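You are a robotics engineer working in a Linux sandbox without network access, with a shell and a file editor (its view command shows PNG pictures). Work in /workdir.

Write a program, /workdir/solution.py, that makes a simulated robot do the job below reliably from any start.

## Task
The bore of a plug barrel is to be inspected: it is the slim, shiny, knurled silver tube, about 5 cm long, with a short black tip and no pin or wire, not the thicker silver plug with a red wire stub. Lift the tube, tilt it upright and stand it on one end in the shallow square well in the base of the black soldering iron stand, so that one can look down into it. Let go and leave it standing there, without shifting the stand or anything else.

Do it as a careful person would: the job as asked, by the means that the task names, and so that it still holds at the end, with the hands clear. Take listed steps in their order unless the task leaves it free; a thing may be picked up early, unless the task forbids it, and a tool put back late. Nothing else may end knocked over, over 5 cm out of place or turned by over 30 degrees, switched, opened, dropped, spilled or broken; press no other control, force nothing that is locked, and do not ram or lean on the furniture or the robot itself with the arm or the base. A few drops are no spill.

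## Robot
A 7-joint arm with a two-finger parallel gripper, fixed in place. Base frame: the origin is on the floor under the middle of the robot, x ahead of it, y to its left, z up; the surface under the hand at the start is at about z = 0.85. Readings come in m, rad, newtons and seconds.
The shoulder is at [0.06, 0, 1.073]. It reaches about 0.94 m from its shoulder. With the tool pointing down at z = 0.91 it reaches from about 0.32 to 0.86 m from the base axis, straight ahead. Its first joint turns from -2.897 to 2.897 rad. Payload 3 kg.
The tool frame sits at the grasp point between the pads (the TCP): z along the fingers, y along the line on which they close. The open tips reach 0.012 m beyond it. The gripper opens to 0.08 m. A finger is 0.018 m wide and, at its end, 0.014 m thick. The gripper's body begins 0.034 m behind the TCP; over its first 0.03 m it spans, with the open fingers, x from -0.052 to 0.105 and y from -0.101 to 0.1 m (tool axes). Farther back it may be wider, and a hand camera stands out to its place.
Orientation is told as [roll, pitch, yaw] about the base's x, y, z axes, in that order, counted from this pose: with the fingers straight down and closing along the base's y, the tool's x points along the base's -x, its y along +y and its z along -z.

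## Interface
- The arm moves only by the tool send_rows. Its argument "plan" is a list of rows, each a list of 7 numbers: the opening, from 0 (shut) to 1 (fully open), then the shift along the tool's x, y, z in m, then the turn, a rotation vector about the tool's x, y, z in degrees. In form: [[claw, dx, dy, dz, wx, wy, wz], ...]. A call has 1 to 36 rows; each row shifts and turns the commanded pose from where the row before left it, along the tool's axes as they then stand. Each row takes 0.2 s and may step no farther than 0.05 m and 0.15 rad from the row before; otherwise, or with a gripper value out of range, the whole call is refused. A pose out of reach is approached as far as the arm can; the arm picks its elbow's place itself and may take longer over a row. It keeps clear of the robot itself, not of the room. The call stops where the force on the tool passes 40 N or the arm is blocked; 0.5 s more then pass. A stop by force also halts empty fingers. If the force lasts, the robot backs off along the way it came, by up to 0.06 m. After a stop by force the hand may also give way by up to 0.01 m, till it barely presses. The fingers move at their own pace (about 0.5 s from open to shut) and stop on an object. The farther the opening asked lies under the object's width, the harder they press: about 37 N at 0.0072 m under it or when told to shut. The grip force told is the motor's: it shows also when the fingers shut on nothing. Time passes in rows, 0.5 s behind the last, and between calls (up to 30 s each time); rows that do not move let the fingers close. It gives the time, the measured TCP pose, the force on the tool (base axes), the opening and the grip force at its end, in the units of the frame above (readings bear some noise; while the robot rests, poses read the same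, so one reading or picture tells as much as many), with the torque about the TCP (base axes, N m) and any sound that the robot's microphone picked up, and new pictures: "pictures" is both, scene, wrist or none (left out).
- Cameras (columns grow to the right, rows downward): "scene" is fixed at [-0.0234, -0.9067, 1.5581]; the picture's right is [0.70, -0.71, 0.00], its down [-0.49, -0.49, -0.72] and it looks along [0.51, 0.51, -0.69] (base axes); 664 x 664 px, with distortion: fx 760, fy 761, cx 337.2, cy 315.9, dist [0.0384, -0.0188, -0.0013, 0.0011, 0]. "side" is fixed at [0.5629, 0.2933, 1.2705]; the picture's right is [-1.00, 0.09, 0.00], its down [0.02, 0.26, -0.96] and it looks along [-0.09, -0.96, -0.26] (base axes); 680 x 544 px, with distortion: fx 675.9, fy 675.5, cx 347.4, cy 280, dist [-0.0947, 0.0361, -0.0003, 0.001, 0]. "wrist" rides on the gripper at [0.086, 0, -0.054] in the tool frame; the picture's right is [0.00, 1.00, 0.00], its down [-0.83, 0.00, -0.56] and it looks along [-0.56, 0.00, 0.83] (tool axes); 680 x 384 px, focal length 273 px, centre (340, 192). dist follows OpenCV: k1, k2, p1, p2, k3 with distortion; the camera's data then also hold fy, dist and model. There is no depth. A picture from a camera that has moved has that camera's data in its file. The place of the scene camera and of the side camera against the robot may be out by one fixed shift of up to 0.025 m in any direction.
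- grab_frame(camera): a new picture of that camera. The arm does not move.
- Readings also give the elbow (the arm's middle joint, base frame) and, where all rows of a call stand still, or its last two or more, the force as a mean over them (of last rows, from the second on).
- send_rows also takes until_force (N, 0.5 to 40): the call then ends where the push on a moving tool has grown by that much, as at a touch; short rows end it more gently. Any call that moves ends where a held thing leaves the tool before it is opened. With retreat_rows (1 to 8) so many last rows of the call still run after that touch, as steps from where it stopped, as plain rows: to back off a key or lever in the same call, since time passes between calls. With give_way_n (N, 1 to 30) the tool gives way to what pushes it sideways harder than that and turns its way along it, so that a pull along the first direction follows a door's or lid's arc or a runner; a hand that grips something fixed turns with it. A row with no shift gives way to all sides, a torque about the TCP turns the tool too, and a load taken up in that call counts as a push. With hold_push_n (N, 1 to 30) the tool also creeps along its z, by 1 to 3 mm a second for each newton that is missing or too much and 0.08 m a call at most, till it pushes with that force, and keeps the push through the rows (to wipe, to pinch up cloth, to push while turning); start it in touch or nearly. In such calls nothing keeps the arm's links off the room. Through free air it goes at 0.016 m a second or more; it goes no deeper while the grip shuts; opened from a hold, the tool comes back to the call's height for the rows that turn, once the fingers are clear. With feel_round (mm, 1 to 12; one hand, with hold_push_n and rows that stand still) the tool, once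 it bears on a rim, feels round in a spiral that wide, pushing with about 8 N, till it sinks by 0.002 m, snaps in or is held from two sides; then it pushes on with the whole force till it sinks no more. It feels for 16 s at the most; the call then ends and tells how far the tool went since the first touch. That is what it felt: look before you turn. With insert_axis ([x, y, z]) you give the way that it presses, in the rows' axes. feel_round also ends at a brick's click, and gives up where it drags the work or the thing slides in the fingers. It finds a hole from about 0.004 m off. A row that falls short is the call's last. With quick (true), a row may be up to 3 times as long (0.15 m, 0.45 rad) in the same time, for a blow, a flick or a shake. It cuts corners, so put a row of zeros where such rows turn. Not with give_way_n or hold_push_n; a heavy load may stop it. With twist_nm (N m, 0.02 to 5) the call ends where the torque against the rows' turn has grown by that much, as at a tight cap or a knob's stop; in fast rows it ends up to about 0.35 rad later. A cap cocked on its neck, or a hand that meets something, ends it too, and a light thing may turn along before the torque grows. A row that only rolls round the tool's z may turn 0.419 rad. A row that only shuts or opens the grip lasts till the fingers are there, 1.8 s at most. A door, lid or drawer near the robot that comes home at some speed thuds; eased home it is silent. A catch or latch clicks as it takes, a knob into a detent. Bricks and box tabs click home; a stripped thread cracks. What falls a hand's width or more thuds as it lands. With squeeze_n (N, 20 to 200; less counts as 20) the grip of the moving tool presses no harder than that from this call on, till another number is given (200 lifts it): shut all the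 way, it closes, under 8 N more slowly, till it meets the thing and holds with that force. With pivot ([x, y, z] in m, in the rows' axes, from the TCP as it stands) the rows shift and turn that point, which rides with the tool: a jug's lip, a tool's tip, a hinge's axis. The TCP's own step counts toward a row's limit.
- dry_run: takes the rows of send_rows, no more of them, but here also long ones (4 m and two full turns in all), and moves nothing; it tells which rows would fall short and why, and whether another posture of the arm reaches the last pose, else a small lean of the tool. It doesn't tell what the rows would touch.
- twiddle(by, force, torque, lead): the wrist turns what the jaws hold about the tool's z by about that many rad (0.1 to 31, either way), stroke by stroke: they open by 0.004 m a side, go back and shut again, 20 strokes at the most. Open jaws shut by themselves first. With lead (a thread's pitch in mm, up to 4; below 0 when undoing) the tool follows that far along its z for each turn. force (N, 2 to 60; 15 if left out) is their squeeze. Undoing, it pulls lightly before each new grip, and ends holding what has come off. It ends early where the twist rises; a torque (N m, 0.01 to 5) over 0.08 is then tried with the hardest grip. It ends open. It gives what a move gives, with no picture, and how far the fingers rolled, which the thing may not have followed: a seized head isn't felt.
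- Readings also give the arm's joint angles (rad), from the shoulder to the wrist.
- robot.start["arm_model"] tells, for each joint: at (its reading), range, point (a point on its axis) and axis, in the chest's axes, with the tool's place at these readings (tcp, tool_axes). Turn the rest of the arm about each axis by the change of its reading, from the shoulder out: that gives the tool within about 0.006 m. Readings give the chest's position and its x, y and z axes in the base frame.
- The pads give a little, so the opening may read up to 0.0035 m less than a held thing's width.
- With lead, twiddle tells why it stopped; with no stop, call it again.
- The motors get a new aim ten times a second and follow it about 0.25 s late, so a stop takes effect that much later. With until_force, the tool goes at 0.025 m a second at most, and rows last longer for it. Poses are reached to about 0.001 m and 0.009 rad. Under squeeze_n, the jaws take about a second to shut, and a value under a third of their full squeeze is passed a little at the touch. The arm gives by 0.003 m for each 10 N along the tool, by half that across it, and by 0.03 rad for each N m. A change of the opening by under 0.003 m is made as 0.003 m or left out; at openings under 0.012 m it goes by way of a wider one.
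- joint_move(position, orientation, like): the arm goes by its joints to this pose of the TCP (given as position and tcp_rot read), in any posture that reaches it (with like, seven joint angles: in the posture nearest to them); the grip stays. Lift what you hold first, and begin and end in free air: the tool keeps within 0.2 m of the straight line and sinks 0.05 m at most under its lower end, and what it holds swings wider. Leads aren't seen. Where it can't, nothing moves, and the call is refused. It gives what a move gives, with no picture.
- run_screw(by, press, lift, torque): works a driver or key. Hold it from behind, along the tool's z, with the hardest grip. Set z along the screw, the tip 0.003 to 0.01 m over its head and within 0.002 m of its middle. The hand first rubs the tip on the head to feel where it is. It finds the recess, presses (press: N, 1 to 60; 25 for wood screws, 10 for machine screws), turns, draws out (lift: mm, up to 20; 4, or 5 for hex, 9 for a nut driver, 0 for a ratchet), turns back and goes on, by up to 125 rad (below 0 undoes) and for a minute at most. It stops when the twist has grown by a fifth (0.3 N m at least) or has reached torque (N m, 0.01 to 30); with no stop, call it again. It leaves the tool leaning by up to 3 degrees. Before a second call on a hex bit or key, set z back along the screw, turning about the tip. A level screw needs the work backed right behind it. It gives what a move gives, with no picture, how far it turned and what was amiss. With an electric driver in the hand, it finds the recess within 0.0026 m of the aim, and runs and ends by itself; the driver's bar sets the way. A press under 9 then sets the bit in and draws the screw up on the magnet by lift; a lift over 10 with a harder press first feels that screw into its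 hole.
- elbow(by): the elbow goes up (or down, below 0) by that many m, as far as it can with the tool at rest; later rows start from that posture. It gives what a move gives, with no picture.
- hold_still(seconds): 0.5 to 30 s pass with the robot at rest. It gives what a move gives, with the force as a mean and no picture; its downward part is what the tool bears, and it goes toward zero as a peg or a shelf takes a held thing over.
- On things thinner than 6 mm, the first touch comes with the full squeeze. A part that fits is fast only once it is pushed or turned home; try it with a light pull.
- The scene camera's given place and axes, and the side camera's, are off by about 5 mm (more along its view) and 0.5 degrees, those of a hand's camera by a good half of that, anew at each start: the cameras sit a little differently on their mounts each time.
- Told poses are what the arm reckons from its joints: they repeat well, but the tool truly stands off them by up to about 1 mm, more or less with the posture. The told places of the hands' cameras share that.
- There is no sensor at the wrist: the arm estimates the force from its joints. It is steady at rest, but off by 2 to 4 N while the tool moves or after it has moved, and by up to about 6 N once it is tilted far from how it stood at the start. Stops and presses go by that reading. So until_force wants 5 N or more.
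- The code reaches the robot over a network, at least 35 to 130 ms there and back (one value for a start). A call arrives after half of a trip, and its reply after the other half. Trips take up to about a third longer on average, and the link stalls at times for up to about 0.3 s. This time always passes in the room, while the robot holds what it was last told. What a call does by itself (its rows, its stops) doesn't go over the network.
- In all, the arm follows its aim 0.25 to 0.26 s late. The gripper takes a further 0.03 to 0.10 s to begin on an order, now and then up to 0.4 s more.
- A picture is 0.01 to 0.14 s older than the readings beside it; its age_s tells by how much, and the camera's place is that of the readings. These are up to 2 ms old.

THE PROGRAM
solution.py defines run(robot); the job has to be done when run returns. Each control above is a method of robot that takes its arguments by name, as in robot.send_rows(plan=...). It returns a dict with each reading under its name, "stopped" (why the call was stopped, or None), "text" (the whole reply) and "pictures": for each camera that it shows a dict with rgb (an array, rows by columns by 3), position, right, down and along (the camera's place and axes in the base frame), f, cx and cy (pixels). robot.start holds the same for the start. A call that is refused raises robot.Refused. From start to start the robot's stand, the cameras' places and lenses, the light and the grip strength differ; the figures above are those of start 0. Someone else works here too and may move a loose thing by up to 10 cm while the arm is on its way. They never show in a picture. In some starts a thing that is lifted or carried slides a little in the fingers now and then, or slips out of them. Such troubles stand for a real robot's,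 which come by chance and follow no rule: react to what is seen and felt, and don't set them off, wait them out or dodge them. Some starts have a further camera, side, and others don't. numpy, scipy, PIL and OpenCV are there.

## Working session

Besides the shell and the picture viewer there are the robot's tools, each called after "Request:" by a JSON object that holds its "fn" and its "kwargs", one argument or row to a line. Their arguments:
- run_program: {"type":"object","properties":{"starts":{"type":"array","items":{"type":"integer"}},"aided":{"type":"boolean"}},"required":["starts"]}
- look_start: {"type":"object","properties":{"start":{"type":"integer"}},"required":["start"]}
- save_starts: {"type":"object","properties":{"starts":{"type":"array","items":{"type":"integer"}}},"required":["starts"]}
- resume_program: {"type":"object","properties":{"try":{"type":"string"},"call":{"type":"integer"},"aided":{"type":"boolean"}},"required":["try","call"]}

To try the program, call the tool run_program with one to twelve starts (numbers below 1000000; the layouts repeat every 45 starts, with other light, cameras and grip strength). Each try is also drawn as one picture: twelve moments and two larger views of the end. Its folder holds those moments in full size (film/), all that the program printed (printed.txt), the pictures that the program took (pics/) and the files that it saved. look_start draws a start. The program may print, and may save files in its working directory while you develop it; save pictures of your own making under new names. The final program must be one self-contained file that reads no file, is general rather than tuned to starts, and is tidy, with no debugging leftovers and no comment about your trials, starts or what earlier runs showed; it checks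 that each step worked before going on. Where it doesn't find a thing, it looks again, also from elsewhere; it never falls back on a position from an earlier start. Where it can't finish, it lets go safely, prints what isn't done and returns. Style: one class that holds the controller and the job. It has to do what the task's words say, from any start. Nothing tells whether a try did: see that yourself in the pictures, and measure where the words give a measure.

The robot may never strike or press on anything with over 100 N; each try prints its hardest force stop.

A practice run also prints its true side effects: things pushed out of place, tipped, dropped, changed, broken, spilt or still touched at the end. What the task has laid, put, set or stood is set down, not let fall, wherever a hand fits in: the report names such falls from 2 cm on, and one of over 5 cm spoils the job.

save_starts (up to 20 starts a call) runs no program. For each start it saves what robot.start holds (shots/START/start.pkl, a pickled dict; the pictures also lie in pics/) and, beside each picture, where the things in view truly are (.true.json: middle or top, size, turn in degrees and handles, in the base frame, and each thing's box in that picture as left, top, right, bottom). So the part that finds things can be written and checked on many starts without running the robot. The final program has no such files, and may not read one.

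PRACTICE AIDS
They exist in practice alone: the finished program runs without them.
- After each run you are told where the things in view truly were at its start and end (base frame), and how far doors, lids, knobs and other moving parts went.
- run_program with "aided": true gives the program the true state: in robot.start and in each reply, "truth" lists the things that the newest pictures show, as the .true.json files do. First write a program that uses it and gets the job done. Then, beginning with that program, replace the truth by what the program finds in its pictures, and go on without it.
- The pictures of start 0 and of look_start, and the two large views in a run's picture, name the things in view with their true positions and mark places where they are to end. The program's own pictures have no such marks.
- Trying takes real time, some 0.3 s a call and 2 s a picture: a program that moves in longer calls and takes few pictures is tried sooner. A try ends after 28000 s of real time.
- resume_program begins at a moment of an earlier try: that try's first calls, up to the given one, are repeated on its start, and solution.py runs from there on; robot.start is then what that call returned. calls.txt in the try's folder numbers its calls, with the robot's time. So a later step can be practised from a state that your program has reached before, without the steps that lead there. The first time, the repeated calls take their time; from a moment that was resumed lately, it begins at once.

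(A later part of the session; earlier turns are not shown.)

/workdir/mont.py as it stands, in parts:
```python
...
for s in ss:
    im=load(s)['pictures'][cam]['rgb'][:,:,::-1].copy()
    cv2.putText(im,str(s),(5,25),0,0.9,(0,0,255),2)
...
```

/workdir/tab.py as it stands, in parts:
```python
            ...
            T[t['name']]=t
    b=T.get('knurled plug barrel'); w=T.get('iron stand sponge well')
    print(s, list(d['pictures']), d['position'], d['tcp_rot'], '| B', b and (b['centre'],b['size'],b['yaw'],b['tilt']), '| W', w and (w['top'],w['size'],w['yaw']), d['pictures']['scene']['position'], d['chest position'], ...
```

View /workdir/v/m1.png

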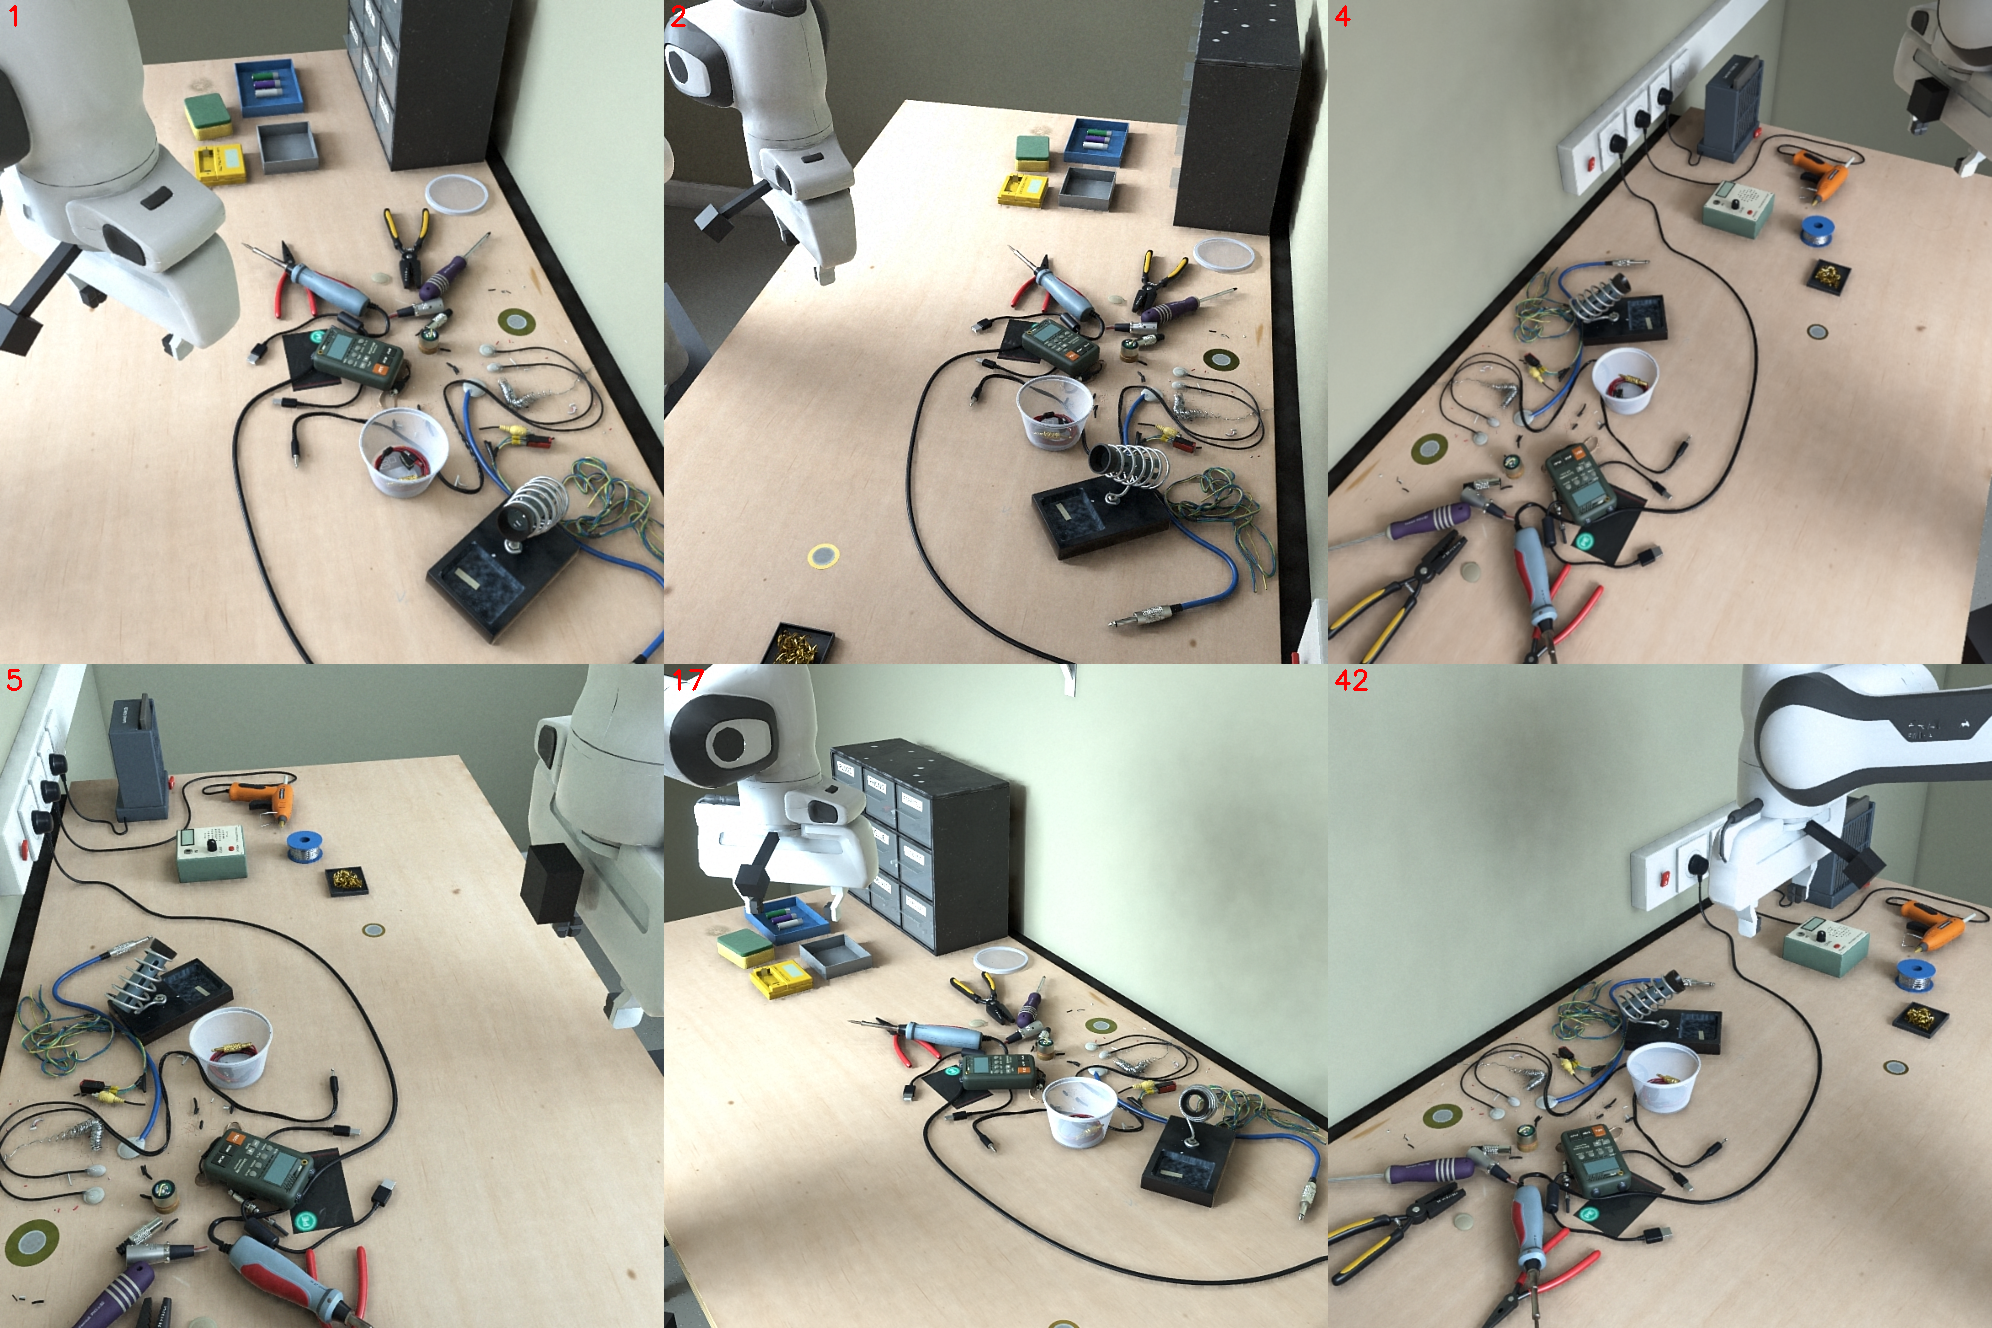

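View /workdir/v/m2.png

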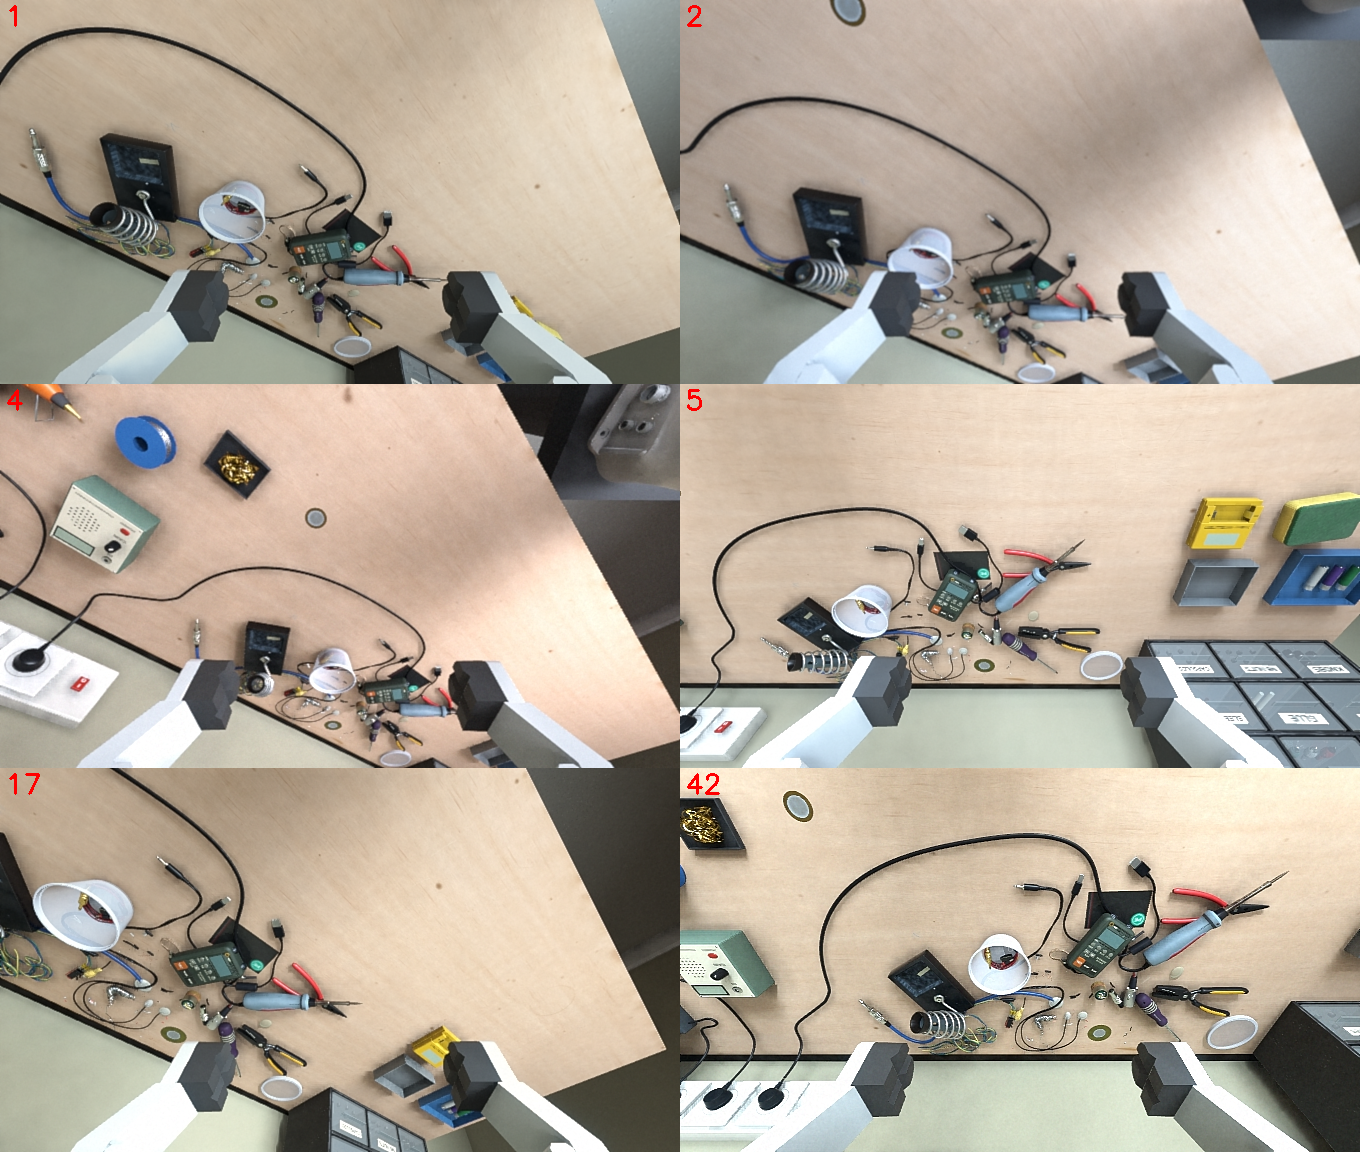

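```bash
cd /workdir; cat > lib.py <<'E'
import pickle, json, glob, os, numpy as np, cv2
def load(s): return pickle.load(open(f'/workdir/shots/{s}/start.pkl','rb'))
def truth(s):
    T={}
    for f in glob.glob(f'/workdir/shots/{s}/pics/*.true.json'):
        for t in json.load(open(f))['things']: T[t['name']]=t
    return T
def project(c,P):
    P=np.asarray(P,float)-np.asarray(c['position'])
    z=P@np.asarray(c['along']); x=P@np.asarray(c['right'])/z; y=P@np.asarray(c['down'])/z
    if c.get('dist') is not None:
        k1,k2,p1,p2,k3=c['dist']; r2=x*x+y*y; g=1+k1*r2+k2*r2*r2+k3*r2**3
        x,y=x*g+2*p1*x*y+p2*(r2+2*x*x), y*g+p1*(r2+2*y*y)+2*p2*x*y
    return np.stack([c['f']*x+c['cx'], c.get('fy',c['f'])*y+c['cy']],-1)
def grid(ims,cols):
    ims=list(ims)
    h=max(i.shape[0] for i in ims); w=max(i.shape[1] for i in ims)
    ims=[cv2.copyMakeBorder(i,0,h-i.shape[0],0,w-i.shape[1],0) for i in ims]
    while len(ims)%cols: ims.append(ims[0]*0)
    return np.vstack([np.hstack(ims[i:i+cols]) for i in range(0,len(ims),cols)])
E
python3 - <<'E'
from lib import *
ims=[];ims2=[]
for s in [4,5,7,10,24,26,30,33,35,12,13,8]:
    d=load(s);c=d['pictures']['scene'];T=truth(s)
    for nm,key,L,r in (('knurled plug barrel','centre',ims,50),('iron stand sponge well','top',ims2,100)):
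        u,v=project(c,T[nm][key])
        im=cv2.getRectSubPix(c['rgb'][:,:,::-1].copy(),(2*r,2*r),(float(u),float(v)))
        im=cv2.resize(im,(450,450),interpolation=cv2.INTER_CUBIC);cv2.putText(im,str(s),(5,25),0,0.9,(0,0,255),2)
        L.append(im)
cv2.imwrite('v/m1.png',grid(ims,4));cv2.imwrite('v/m2.png',grid(ims2,4))
E
```

```text
(no output)
```

View /workdir/v/m1.png

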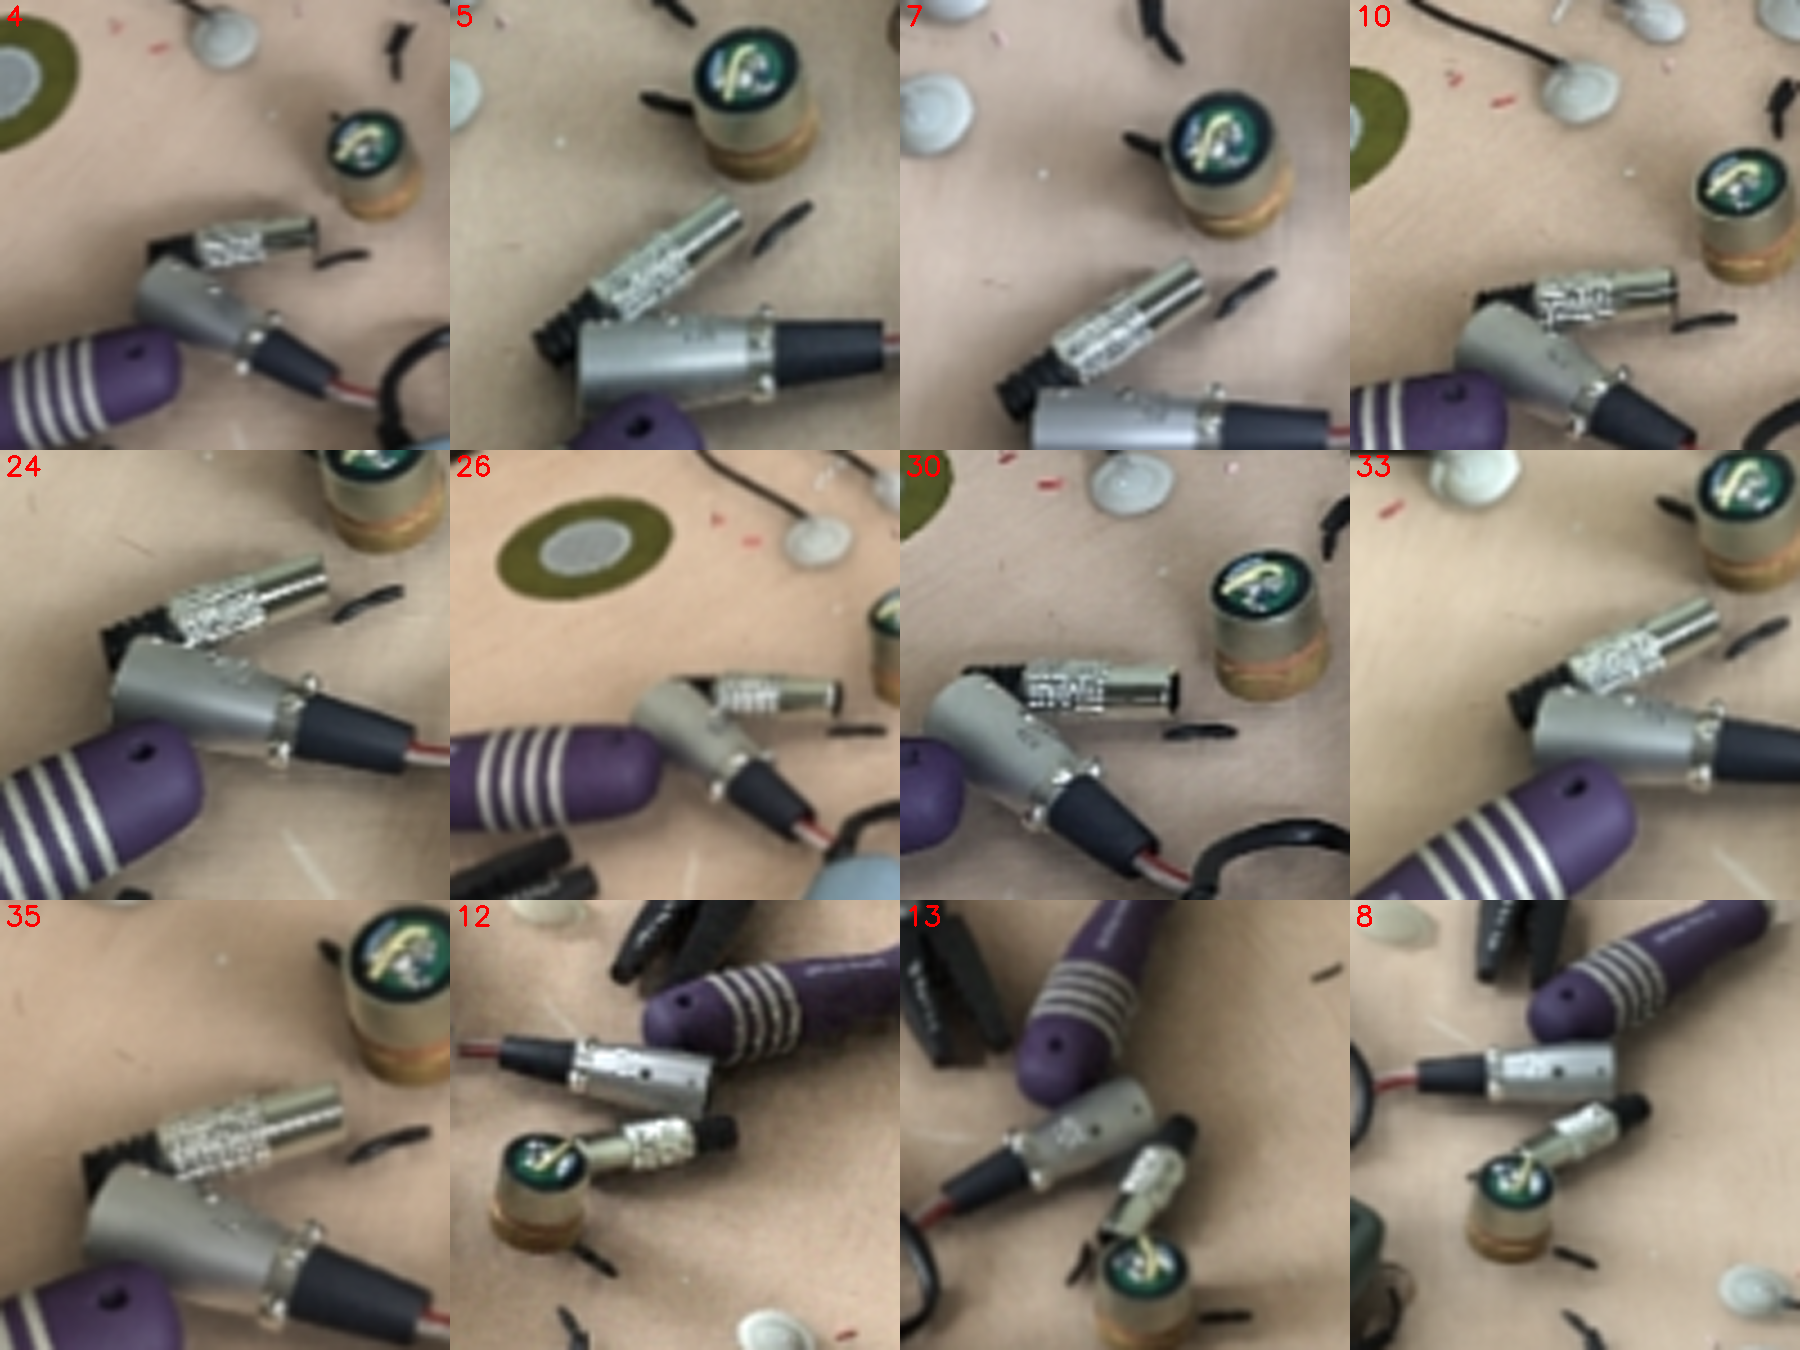

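View /workdir/v/m2.png

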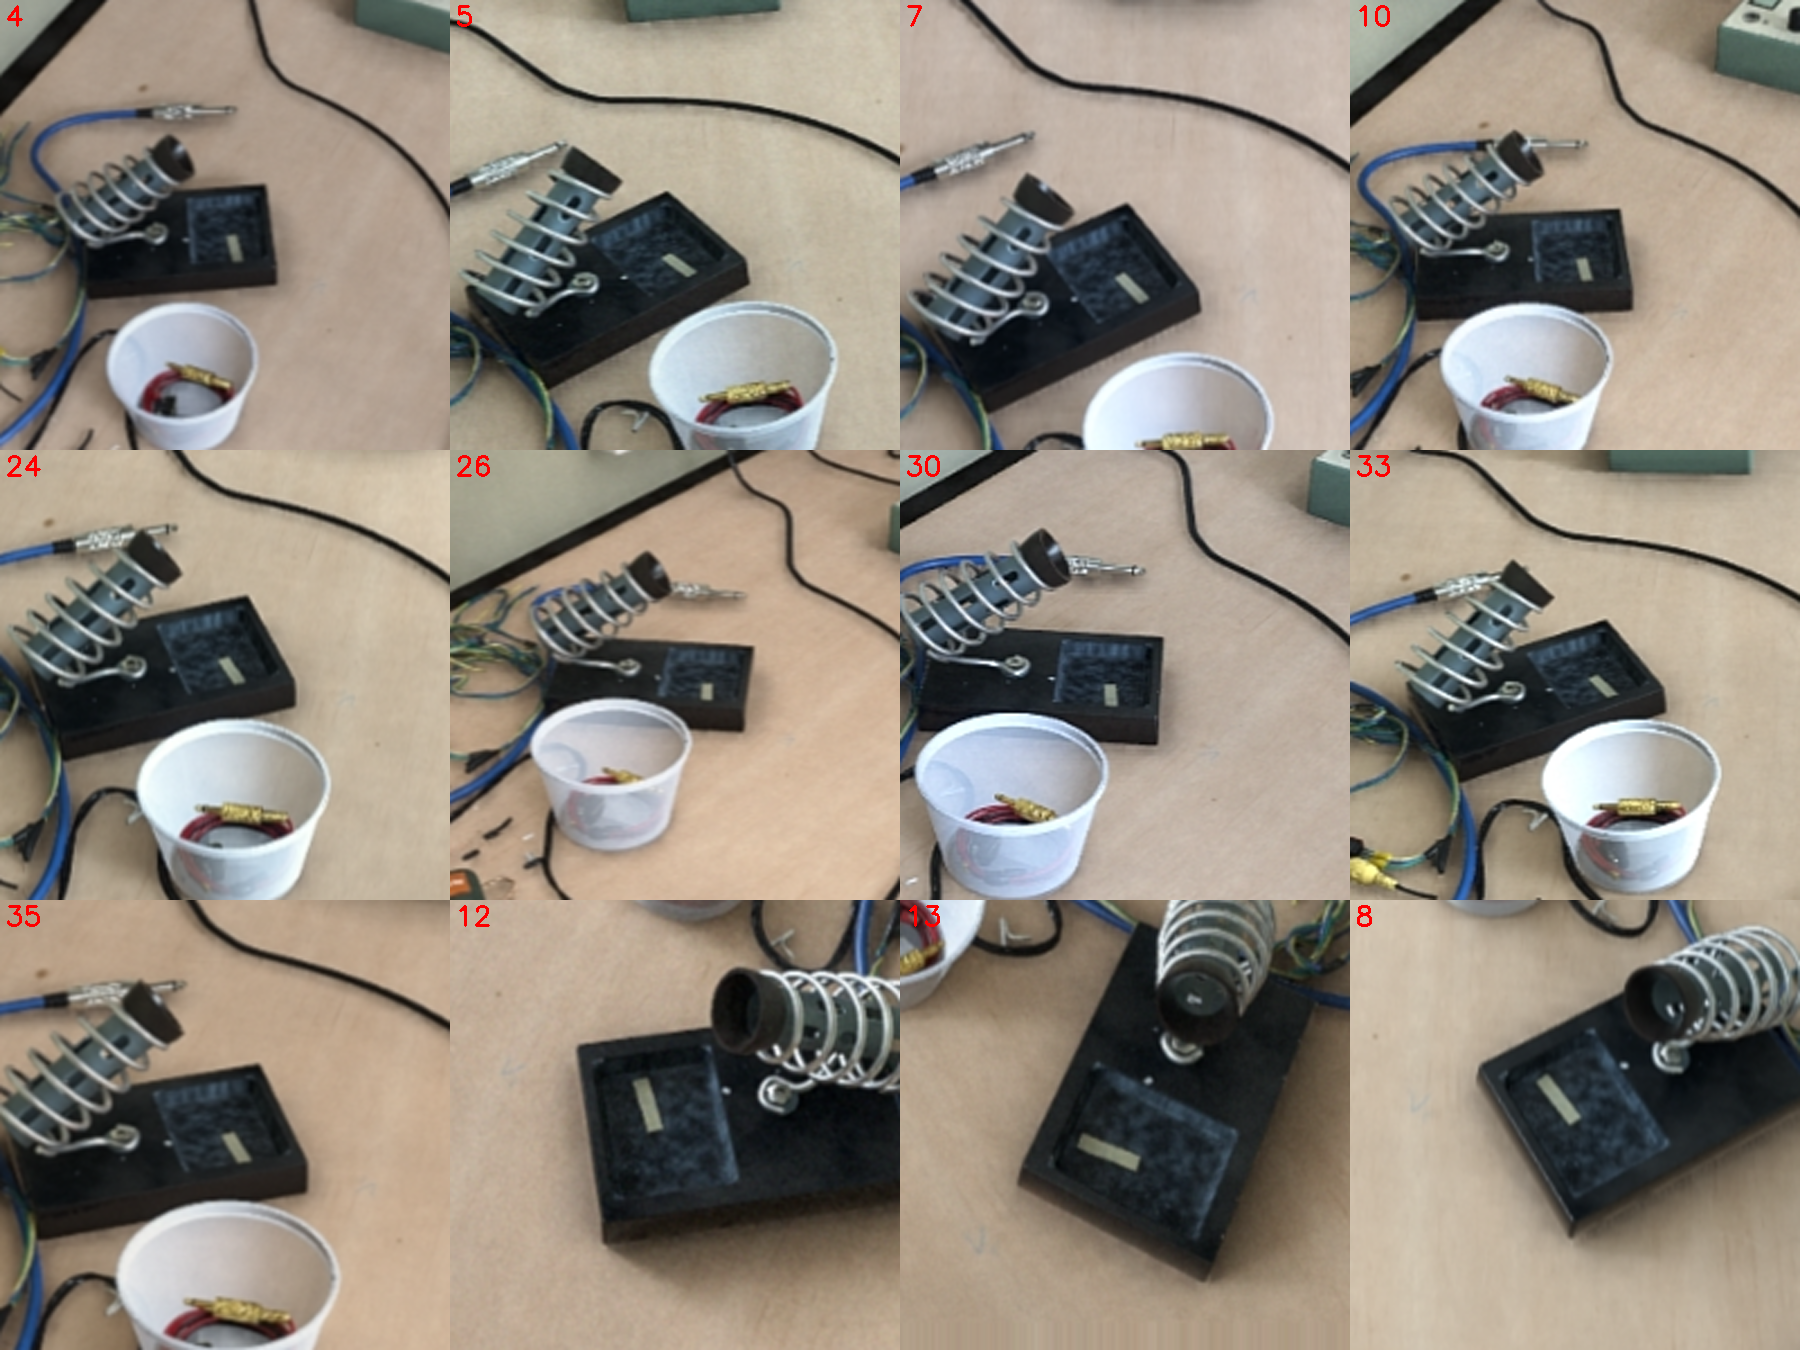

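```bash
cd /workdir; cat > base_dev.py <<'E'
import numpy as np, pickle, cv2
from scipy.spatial.transform import Rotation as Rot
R0=np.diag([-1.,1,-1])
def rot(ax,deg): return Rot.from_rotvec(np.radians(deg)*np.asarray(ax,float)).as_matrix()
def tool(yaw,pitch=0,roll=0):
    "pitch>0: fingers point towards heading yaw (camera side low)"
    return rot([0,0,1],yaw)@rot([0,1,0],-pitch)@rot([1,0,0],roll)@R0
class A:
    def __init__(s,robot):
        s.r=robot; s.last=robot.start; s.claw=1.0; s.n=0
    def pose(s):
        return np.array(s.last['position']), Rot.from_euler('xyz',s.last['tcp_rot']).as_matrix()@R0
    def rows(s,p0,R_0,p,R,step=0.04,turn=0.12):
        rv=Rot.from_matrix(R_0.T@R).as_rotvec()
        n=max(1,int(np.ceil(max(np.linalg.norm(p-p0)/step,np.linalg.norm(rv)/turn))))
        out=[];Rc=R_0
        for i in range(n):
            out.append([s.claw,*(Rc.T@(p-p0)/n),*np.degrees(rv/n)])
            Rc=Rc@Rot.from_rotvec(rv/n).as_matrix()
        return [[float(x) for x in r] for r in out]
    def go(s,p,R,step=0.04,turn=0.12,**kw):
        p0,R_0=s.pose(); rows=s.rows(p0,R_0,np.asarray(p,float),R,step,turn)
        for i in range(0,len(rows),36):
            s.last=s.r.send_rows(plan=rows[i:i+36],**kw)
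        p1,R1=s.pose()
        print('go',np.round(p,4),'err',np.round((p1-p)*1000,1),np.round(np.degrees(Rot.from_matrix(R1@R.T).as_rotvec()),2),s.last['stopped'],'q',s.last['joint angles'],'F',s.last['contact_force'],'w',s.last['gripper_width'],'t',s.last['time_s'])
    def grip(s,w,**kw):
        s.claw=w/0.08
        s.last=s.r.send_rows(plan=[[s.claw,0,0,0,0,0,0]],**kw)
        print('grip',s.last['gripper_width'],s.last['grasp_force'],s.last['contact_force'],s.last['stopped'])
    def snap(s,cam='wrist'):
        d=s.r.grab_frame(camera=cam)
        pickle.dump(dict(pic=d['pictures'][cam],truth=d.get('truth'),last={k:v for k,v in s.last.items() if k!='pictures'}),open(f'snap{s.n:02d}.pkl','wb')); s.n+=1
        return d
    def true(s,name):
        for t in s.r.start['truth']:
            if t['name']==name: return t
E
cat base_dev.py > solution.py; cat >> solution.py <<'E'
def run(robot):
    a=A(robot)
    print(robot.start['truth'])
    b=a.true('knurled plug barrel'); w=a.true('iron stand sponge well')
    B=np.array(b['centre']); W=np.array(w['top']); by=b['yaw']-90; wy=w['yaw']-180
    def look(T,yaw,pitch,dist,roll=0):
        R=tool(yaw,pitch,roll)
        al=R@np.array([-0.5625,0,0.8268]); cam=T-al*dist
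        a.go(cam-R@np.array([0.086,0,-0.054]),R); d=a.snap()
        return d
    d=look(B,by,-20,0.30) ; print(d['text'])
    look(B,by,-10,0.22)
    look(B,by,0,0.17)
    look(B,by,15,0.16)
    a.snap('scene');a.snap('side')
    look(B,by-60,0,0.17)
    look(B,by,0,0.30)
    look(W,wy,0,0.30)
    look(W,wy,0,0.22)
    look(W,wy-45,-10,0.25)
    look(W,wy,20,0.22)
    a.snap('scene');a.snap('side')
    p,R=a.pose()
    print(robot.dry_run(plan=a.rows(p,R,W+[0,0,0.04],tool(wy,-75),1,3))['text'])
    print(robot.dry_run(plan=a.rows(p,R,W+[0,0,0.04],tool(wy+180,-75),1,3))['text'])
E
```

```text
(no output)
```

Request:
{"fn": "run_program", "kwargs": {
  "starts": [0],
  "aided": true
}}

```text
start 0: the program ran to its end; ended at 21 s after 26 calls; force stops 0; side effects: none; picture: runs/004_start0/film.png
truly, at the start (base frame, m): knurled plug barrel middle [0.644, -0.522, 0.857], turned 86.0 degrees; iron stand sponge well top [0.349, -0.738, 0.861], turned 167.0 degrees; pliers arm middle [0.577, -0.31, 0.854], turned to -0.0 degrees (shut 0.0, open 30.0); usb plug middle [0.459, -0.359, 0.854], turned 7.0 degrees; long-nose pliers middle [0.605, -0.316, 0.854], turned -135.0 degrees; usb lead middle [0.533, -0.377, 0.853]; battery tester middle [0.735, -0.056, 0.861], turned -135.0 degrees; sprung tester contact middle [0.739, -0.024, 0.868], slid to -0.0 (shut 0.0, open 0.003); soldering iron middle [0.598, -0.336, 0.871], turned 92.0 degrees; small clear bag middle [0.495, -0.419, 0.85], its own corners [[0.506, -0.363, 0.85], [0.44, -0.433, 0.85], [0.485, -0.475, 0.85], [0.551, -0.406, 0.85]], 100% lying open; mini usb plug middle [0.419, -0.437, 0.854], turned -61.0 degrees
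truly, at the end (base frame, m): knurled plug barrel middle [0.644, -0.522, 0.857], turned 86.0 degrees; iron stand sponge well top [0.349, -0.738, 0.861], turned 167.0 degrees; soldering iron cord middle [0.31, -0.68, 0.856]; soldering iron stand middle [0.39, -0.748, 0.906], turned 167.0 degrees; clear plastic tub middle [0.419, -0.602, 0.879], turned -135.0 degrees; jack plug of the blue cable middle [0.337, -0.882, 0.857], turned -157.0 degrees; taped red lead middle [0.419, -0.601, 0.862], turned -135.0 degrees; string of hot glue middle [0.445, -0.66, 0.851], turned -135.0 degrees; blue microphone cable middle [0.466, -0.77, 0.854]; new brass piezo disc middle [0.089, -0.626, 0.85], turned -135.0 degrees; taped splice middle [0.503, -0.674, 0.853], turned -135.0 degrees; amplifier gain knob middle [0.113, -0.922, 0.903], turned to 0.0 degrees (shut 0.0, open 270.0); twin lead middle [0.483, -0.595, 0.852]; three-wire harness middle [0.504, -0.808, 0.856]; thick black insulation offcut middle [0.49, -0.599, 0.852], turned -135.0 degrees; yellow and blue wire middle [0.519, -0.682, 0.854]
truly, parts that move: pliers arm turns from 0 (shut) to 30 (open) degrees: -0 at the start, -0 to -0 on the way, -0 at the end; sprung tester contact slides from 0 (shut) to 3 (open) mm: -0 at the start, -0 to -0 on the way, -0 at the end; recorder erase key slides from 0 (shut) to 1 (open) mm: -0 at the start, -0 to -0 on the way, -0 at the end; recorder play key slides from 0 (shut) to 1 (open) mm: -0 at the start, -0 to -0 on the way, -0 at the end; recorder mark key slides from 0 (shut) to 1 (open) mm: -0 at the start, -0 to -0 on the way, -0 at the end; recorder stop key slides from 0 (shut) to 1 (open) mm: -0 at the start, -0 to -0 on the way, -0 at the end; recorder gain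 plus key slides from 0 (shut) to 1 (open) mm: -0 at the start, -0 to -0 on the way, -0 at the end; recorder file key slides from 0 (shut) to 1 (open) mm: -0 at the start, -0 to -0 on the way, -0 at the end
, 'centre': [0.739, -0.024, 0.868], 'moves': 'slides', 'axis': [0.71, 0.71, 0.0], 'now': -0.0, 'shut_open': [0.0, 0.003]}, {'name': 'soldering iron', 'centre': [0.598, -0.336, 0.871], 'size': [0.224, 0.033, 0.029], 'yaw': 92.0, 'tilt': 9, 'foot_top_z': [0.846, 0.896]}, {'name': 'small clear bag', 'centre': [0.495, -0.419, 0.85], 'corners': [[0.485, -0.475, 0.85], [0.551, -0.406, 0.85], [0.506, -0.363, 0.85], [0.44, -0.433, 0.85]], 'top_z': 0.85, 'own_corners': [[0.506, -0.363, 0.85], [0.44, -0.433, 0.85], [0.485, -0.475, 0.85], [0.551, -0.406, 0.85]], 'lies_open': 1.0}, {'name': 'mini usb plug', 'centre': [0.419, -0.437, 0.854], 'size': [0.03, 0.01, 0.008], 'yaw': -61.0, 'tilt': 0, 'foot_top_z': [0.85, 0.858]}]
go [ 0.6326 -0.5212  1.0676] err [-25.9  56.2  10.5] [-0.06 -2.58  0.47] None q [-0.574, 0.986, -0.248, 0.504, 0.019, 1.906, -0.672] F [1.5, 0.6, -1.1] w 0.08 t 3.3
taken
go [ 0.6291 -0.521   0.9895] err [-9.2 20.3 29.1] [0.44 2.35 0.45] None q [-0.63, 1.077, -0.209, 0.497, 0.052, 1.751, -0.681] F [0.3, 1.8, 1.4] w 0.08 t 4.6
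go [ 0.6344 -0.5213  0.9436] err [-0.7 -0.6  0.3] [-0.15  0.3  -0.41] None q [-0.665, 0.906, -0.126, 1.014, 0.099, 1.229, -0.7] F [1.3, -1.0, -0.3] w 0.08 t 6.0
go [ 0.6199 -0.5203  0.9316] err [1.  0.4 0. ] [-0.18 -0.17  0.17] None q [-0.752, 0.721, -0.028, 1.426, 0.262, 0.805, -0.869] F [1.6, -1.0, 0.3] w 0.08 t 7.2
go [ 0.6398 -0.5133  0.9436] err [ 0.1  0.  -0.6] [ 0.05 -0.1   0.  ] None q [-0.557, 0.911, -0.291, 1.035, 0.246, 1.225, 0.293] F [1.0, 0.1, -0.7] w 0.08 t 10.0
go [ 0.5615 -0.5162  1.051 ] err [-0.5 -0.5  0.8] [-0.12 -0.11  0.1 ] None q [-0.679, 0.576, -0.169, 1.304, 0.094, 1.267, -0.782] F [0.9, -0.3, -0.4] w 0.08 t 12.6
go [ 0.2684 -0.7194  1.055 ] err [ 0.7 -0.6 -0. ] [0.04 0.17 0.11] None q [-1.117, 0.731, -0.284, 1.054, 0.188, 1.381, -1.143] F [0.5, -0.1, 0.3] w 0.08 t 15.0
go [ 0.3122 -0.7295  0.9889] err [-0.1  0.  -0.3] [0.15 0.14 0.11] None q [-1.094, 0.869, -0.258, 0.983, 0.201, 1.314, -1.091] F [-0.4, -0.1, 0.1] w 0.08 t 16.1
go [ 0.3345 -0.7149  1.0209] err [-6.5 -2.8 -9.1] [-2.03 -2.48 12.57] None q [-1.124, 1.094, -0.272, 0.492, 0.199, 1.684, -0.463] F [0.5, -0.4, 0.3] w 0.08 t 18.0
go [ 0.2718 -0.7202  0.9683] err [ 0.1  0.5 -0.2] [ 0.13 -0.14  0.17] None q [-1.349, 0.656, 0.007, 1.429, 0.389, 0.939, -1.332] F [0.0, -1.3, -0.6] w 0.08 t 20.2
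would fall short: row 1 (row 1: the arm is stretched; short by 0.062 m and 1.012 rad; no clear posture reaches the last pose from here)
every row is in reach
```

```bash
cd /workdir; ls -R runs/004_start0 | head -70; cat runs/004_start0/calls.txt | head -30
```

```text
runs/004_start0:
calls.txt
film
film.png
pics
printed.txt
snap00.pkl
snap01.pkl
snap02.pkl
snap03.pkl
snap04.pkl
snap05.pkl
snap06.pkl
snap07.pkl
snap08.pkl
snap09.pkl
snap10.pkl
snap11.pkl
snap12.pkl
snap13.pkl
solution.py

runs/004_start0/film:
00_0s.png
01_6s.png
02_6s.png
03_7s.png
04_7s.png
05_13s.png
06_13s.png
07_18s.png
08_18s.png
09_20s.png
10_20s.png
11_21s.png

runs/004_start0/pics:
000_scene.json
000_scene.png
000_side.json
000_side.png
000_wrist.json
000_wrist.png
002_wrist.json
002_wrist.png
004_wrist.json
004_wrist.png
007_wrist.json
007_wrist.png
009_wrist.json
009_wrist.png
010_scene.json
010_scene.png
011_side.json
011_side.png
013_wrist.json
013_wrist.png
016_wrist.json
016_wrist.png
018_wrist.json
018_wrist.png
020_wrist.json
020_wrist.png
023_wrist.json
023_wrist.png
025_wrist.json
025_wrist.png
026_scene.json
026_scene.png
027_side.json
1 3.3 s send_rows
2 3.3 s grab_frame
3 4.6 s send_rows
4 4.6 s grab_frame
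5 6.0 s send_rows
6 6.0 s grab_frame
7 7.2 s send_rows
8 7.3 s grab_frame
9 7.3 s grab_frame
10 7.4 s grab_frame
11 10.0 s send_rows
12 10.0 s grab_frame
13 12.6 s send_rows
14 12.6 s grab_frame
15 15.0 s send_rows
16 15.0 s grab_frame
17 16.1 s send_rows
18 16.2 s grab_frame
19 18.0 s send_rows
20 18.0 s grab_frame
21 20.2 s send_rows
22 20.3 s grab_frame
23 20.4 s grab_frame
24 20.4 s grab_frame
25 20.5 s dry_run
26 20.5 s dry_run
```

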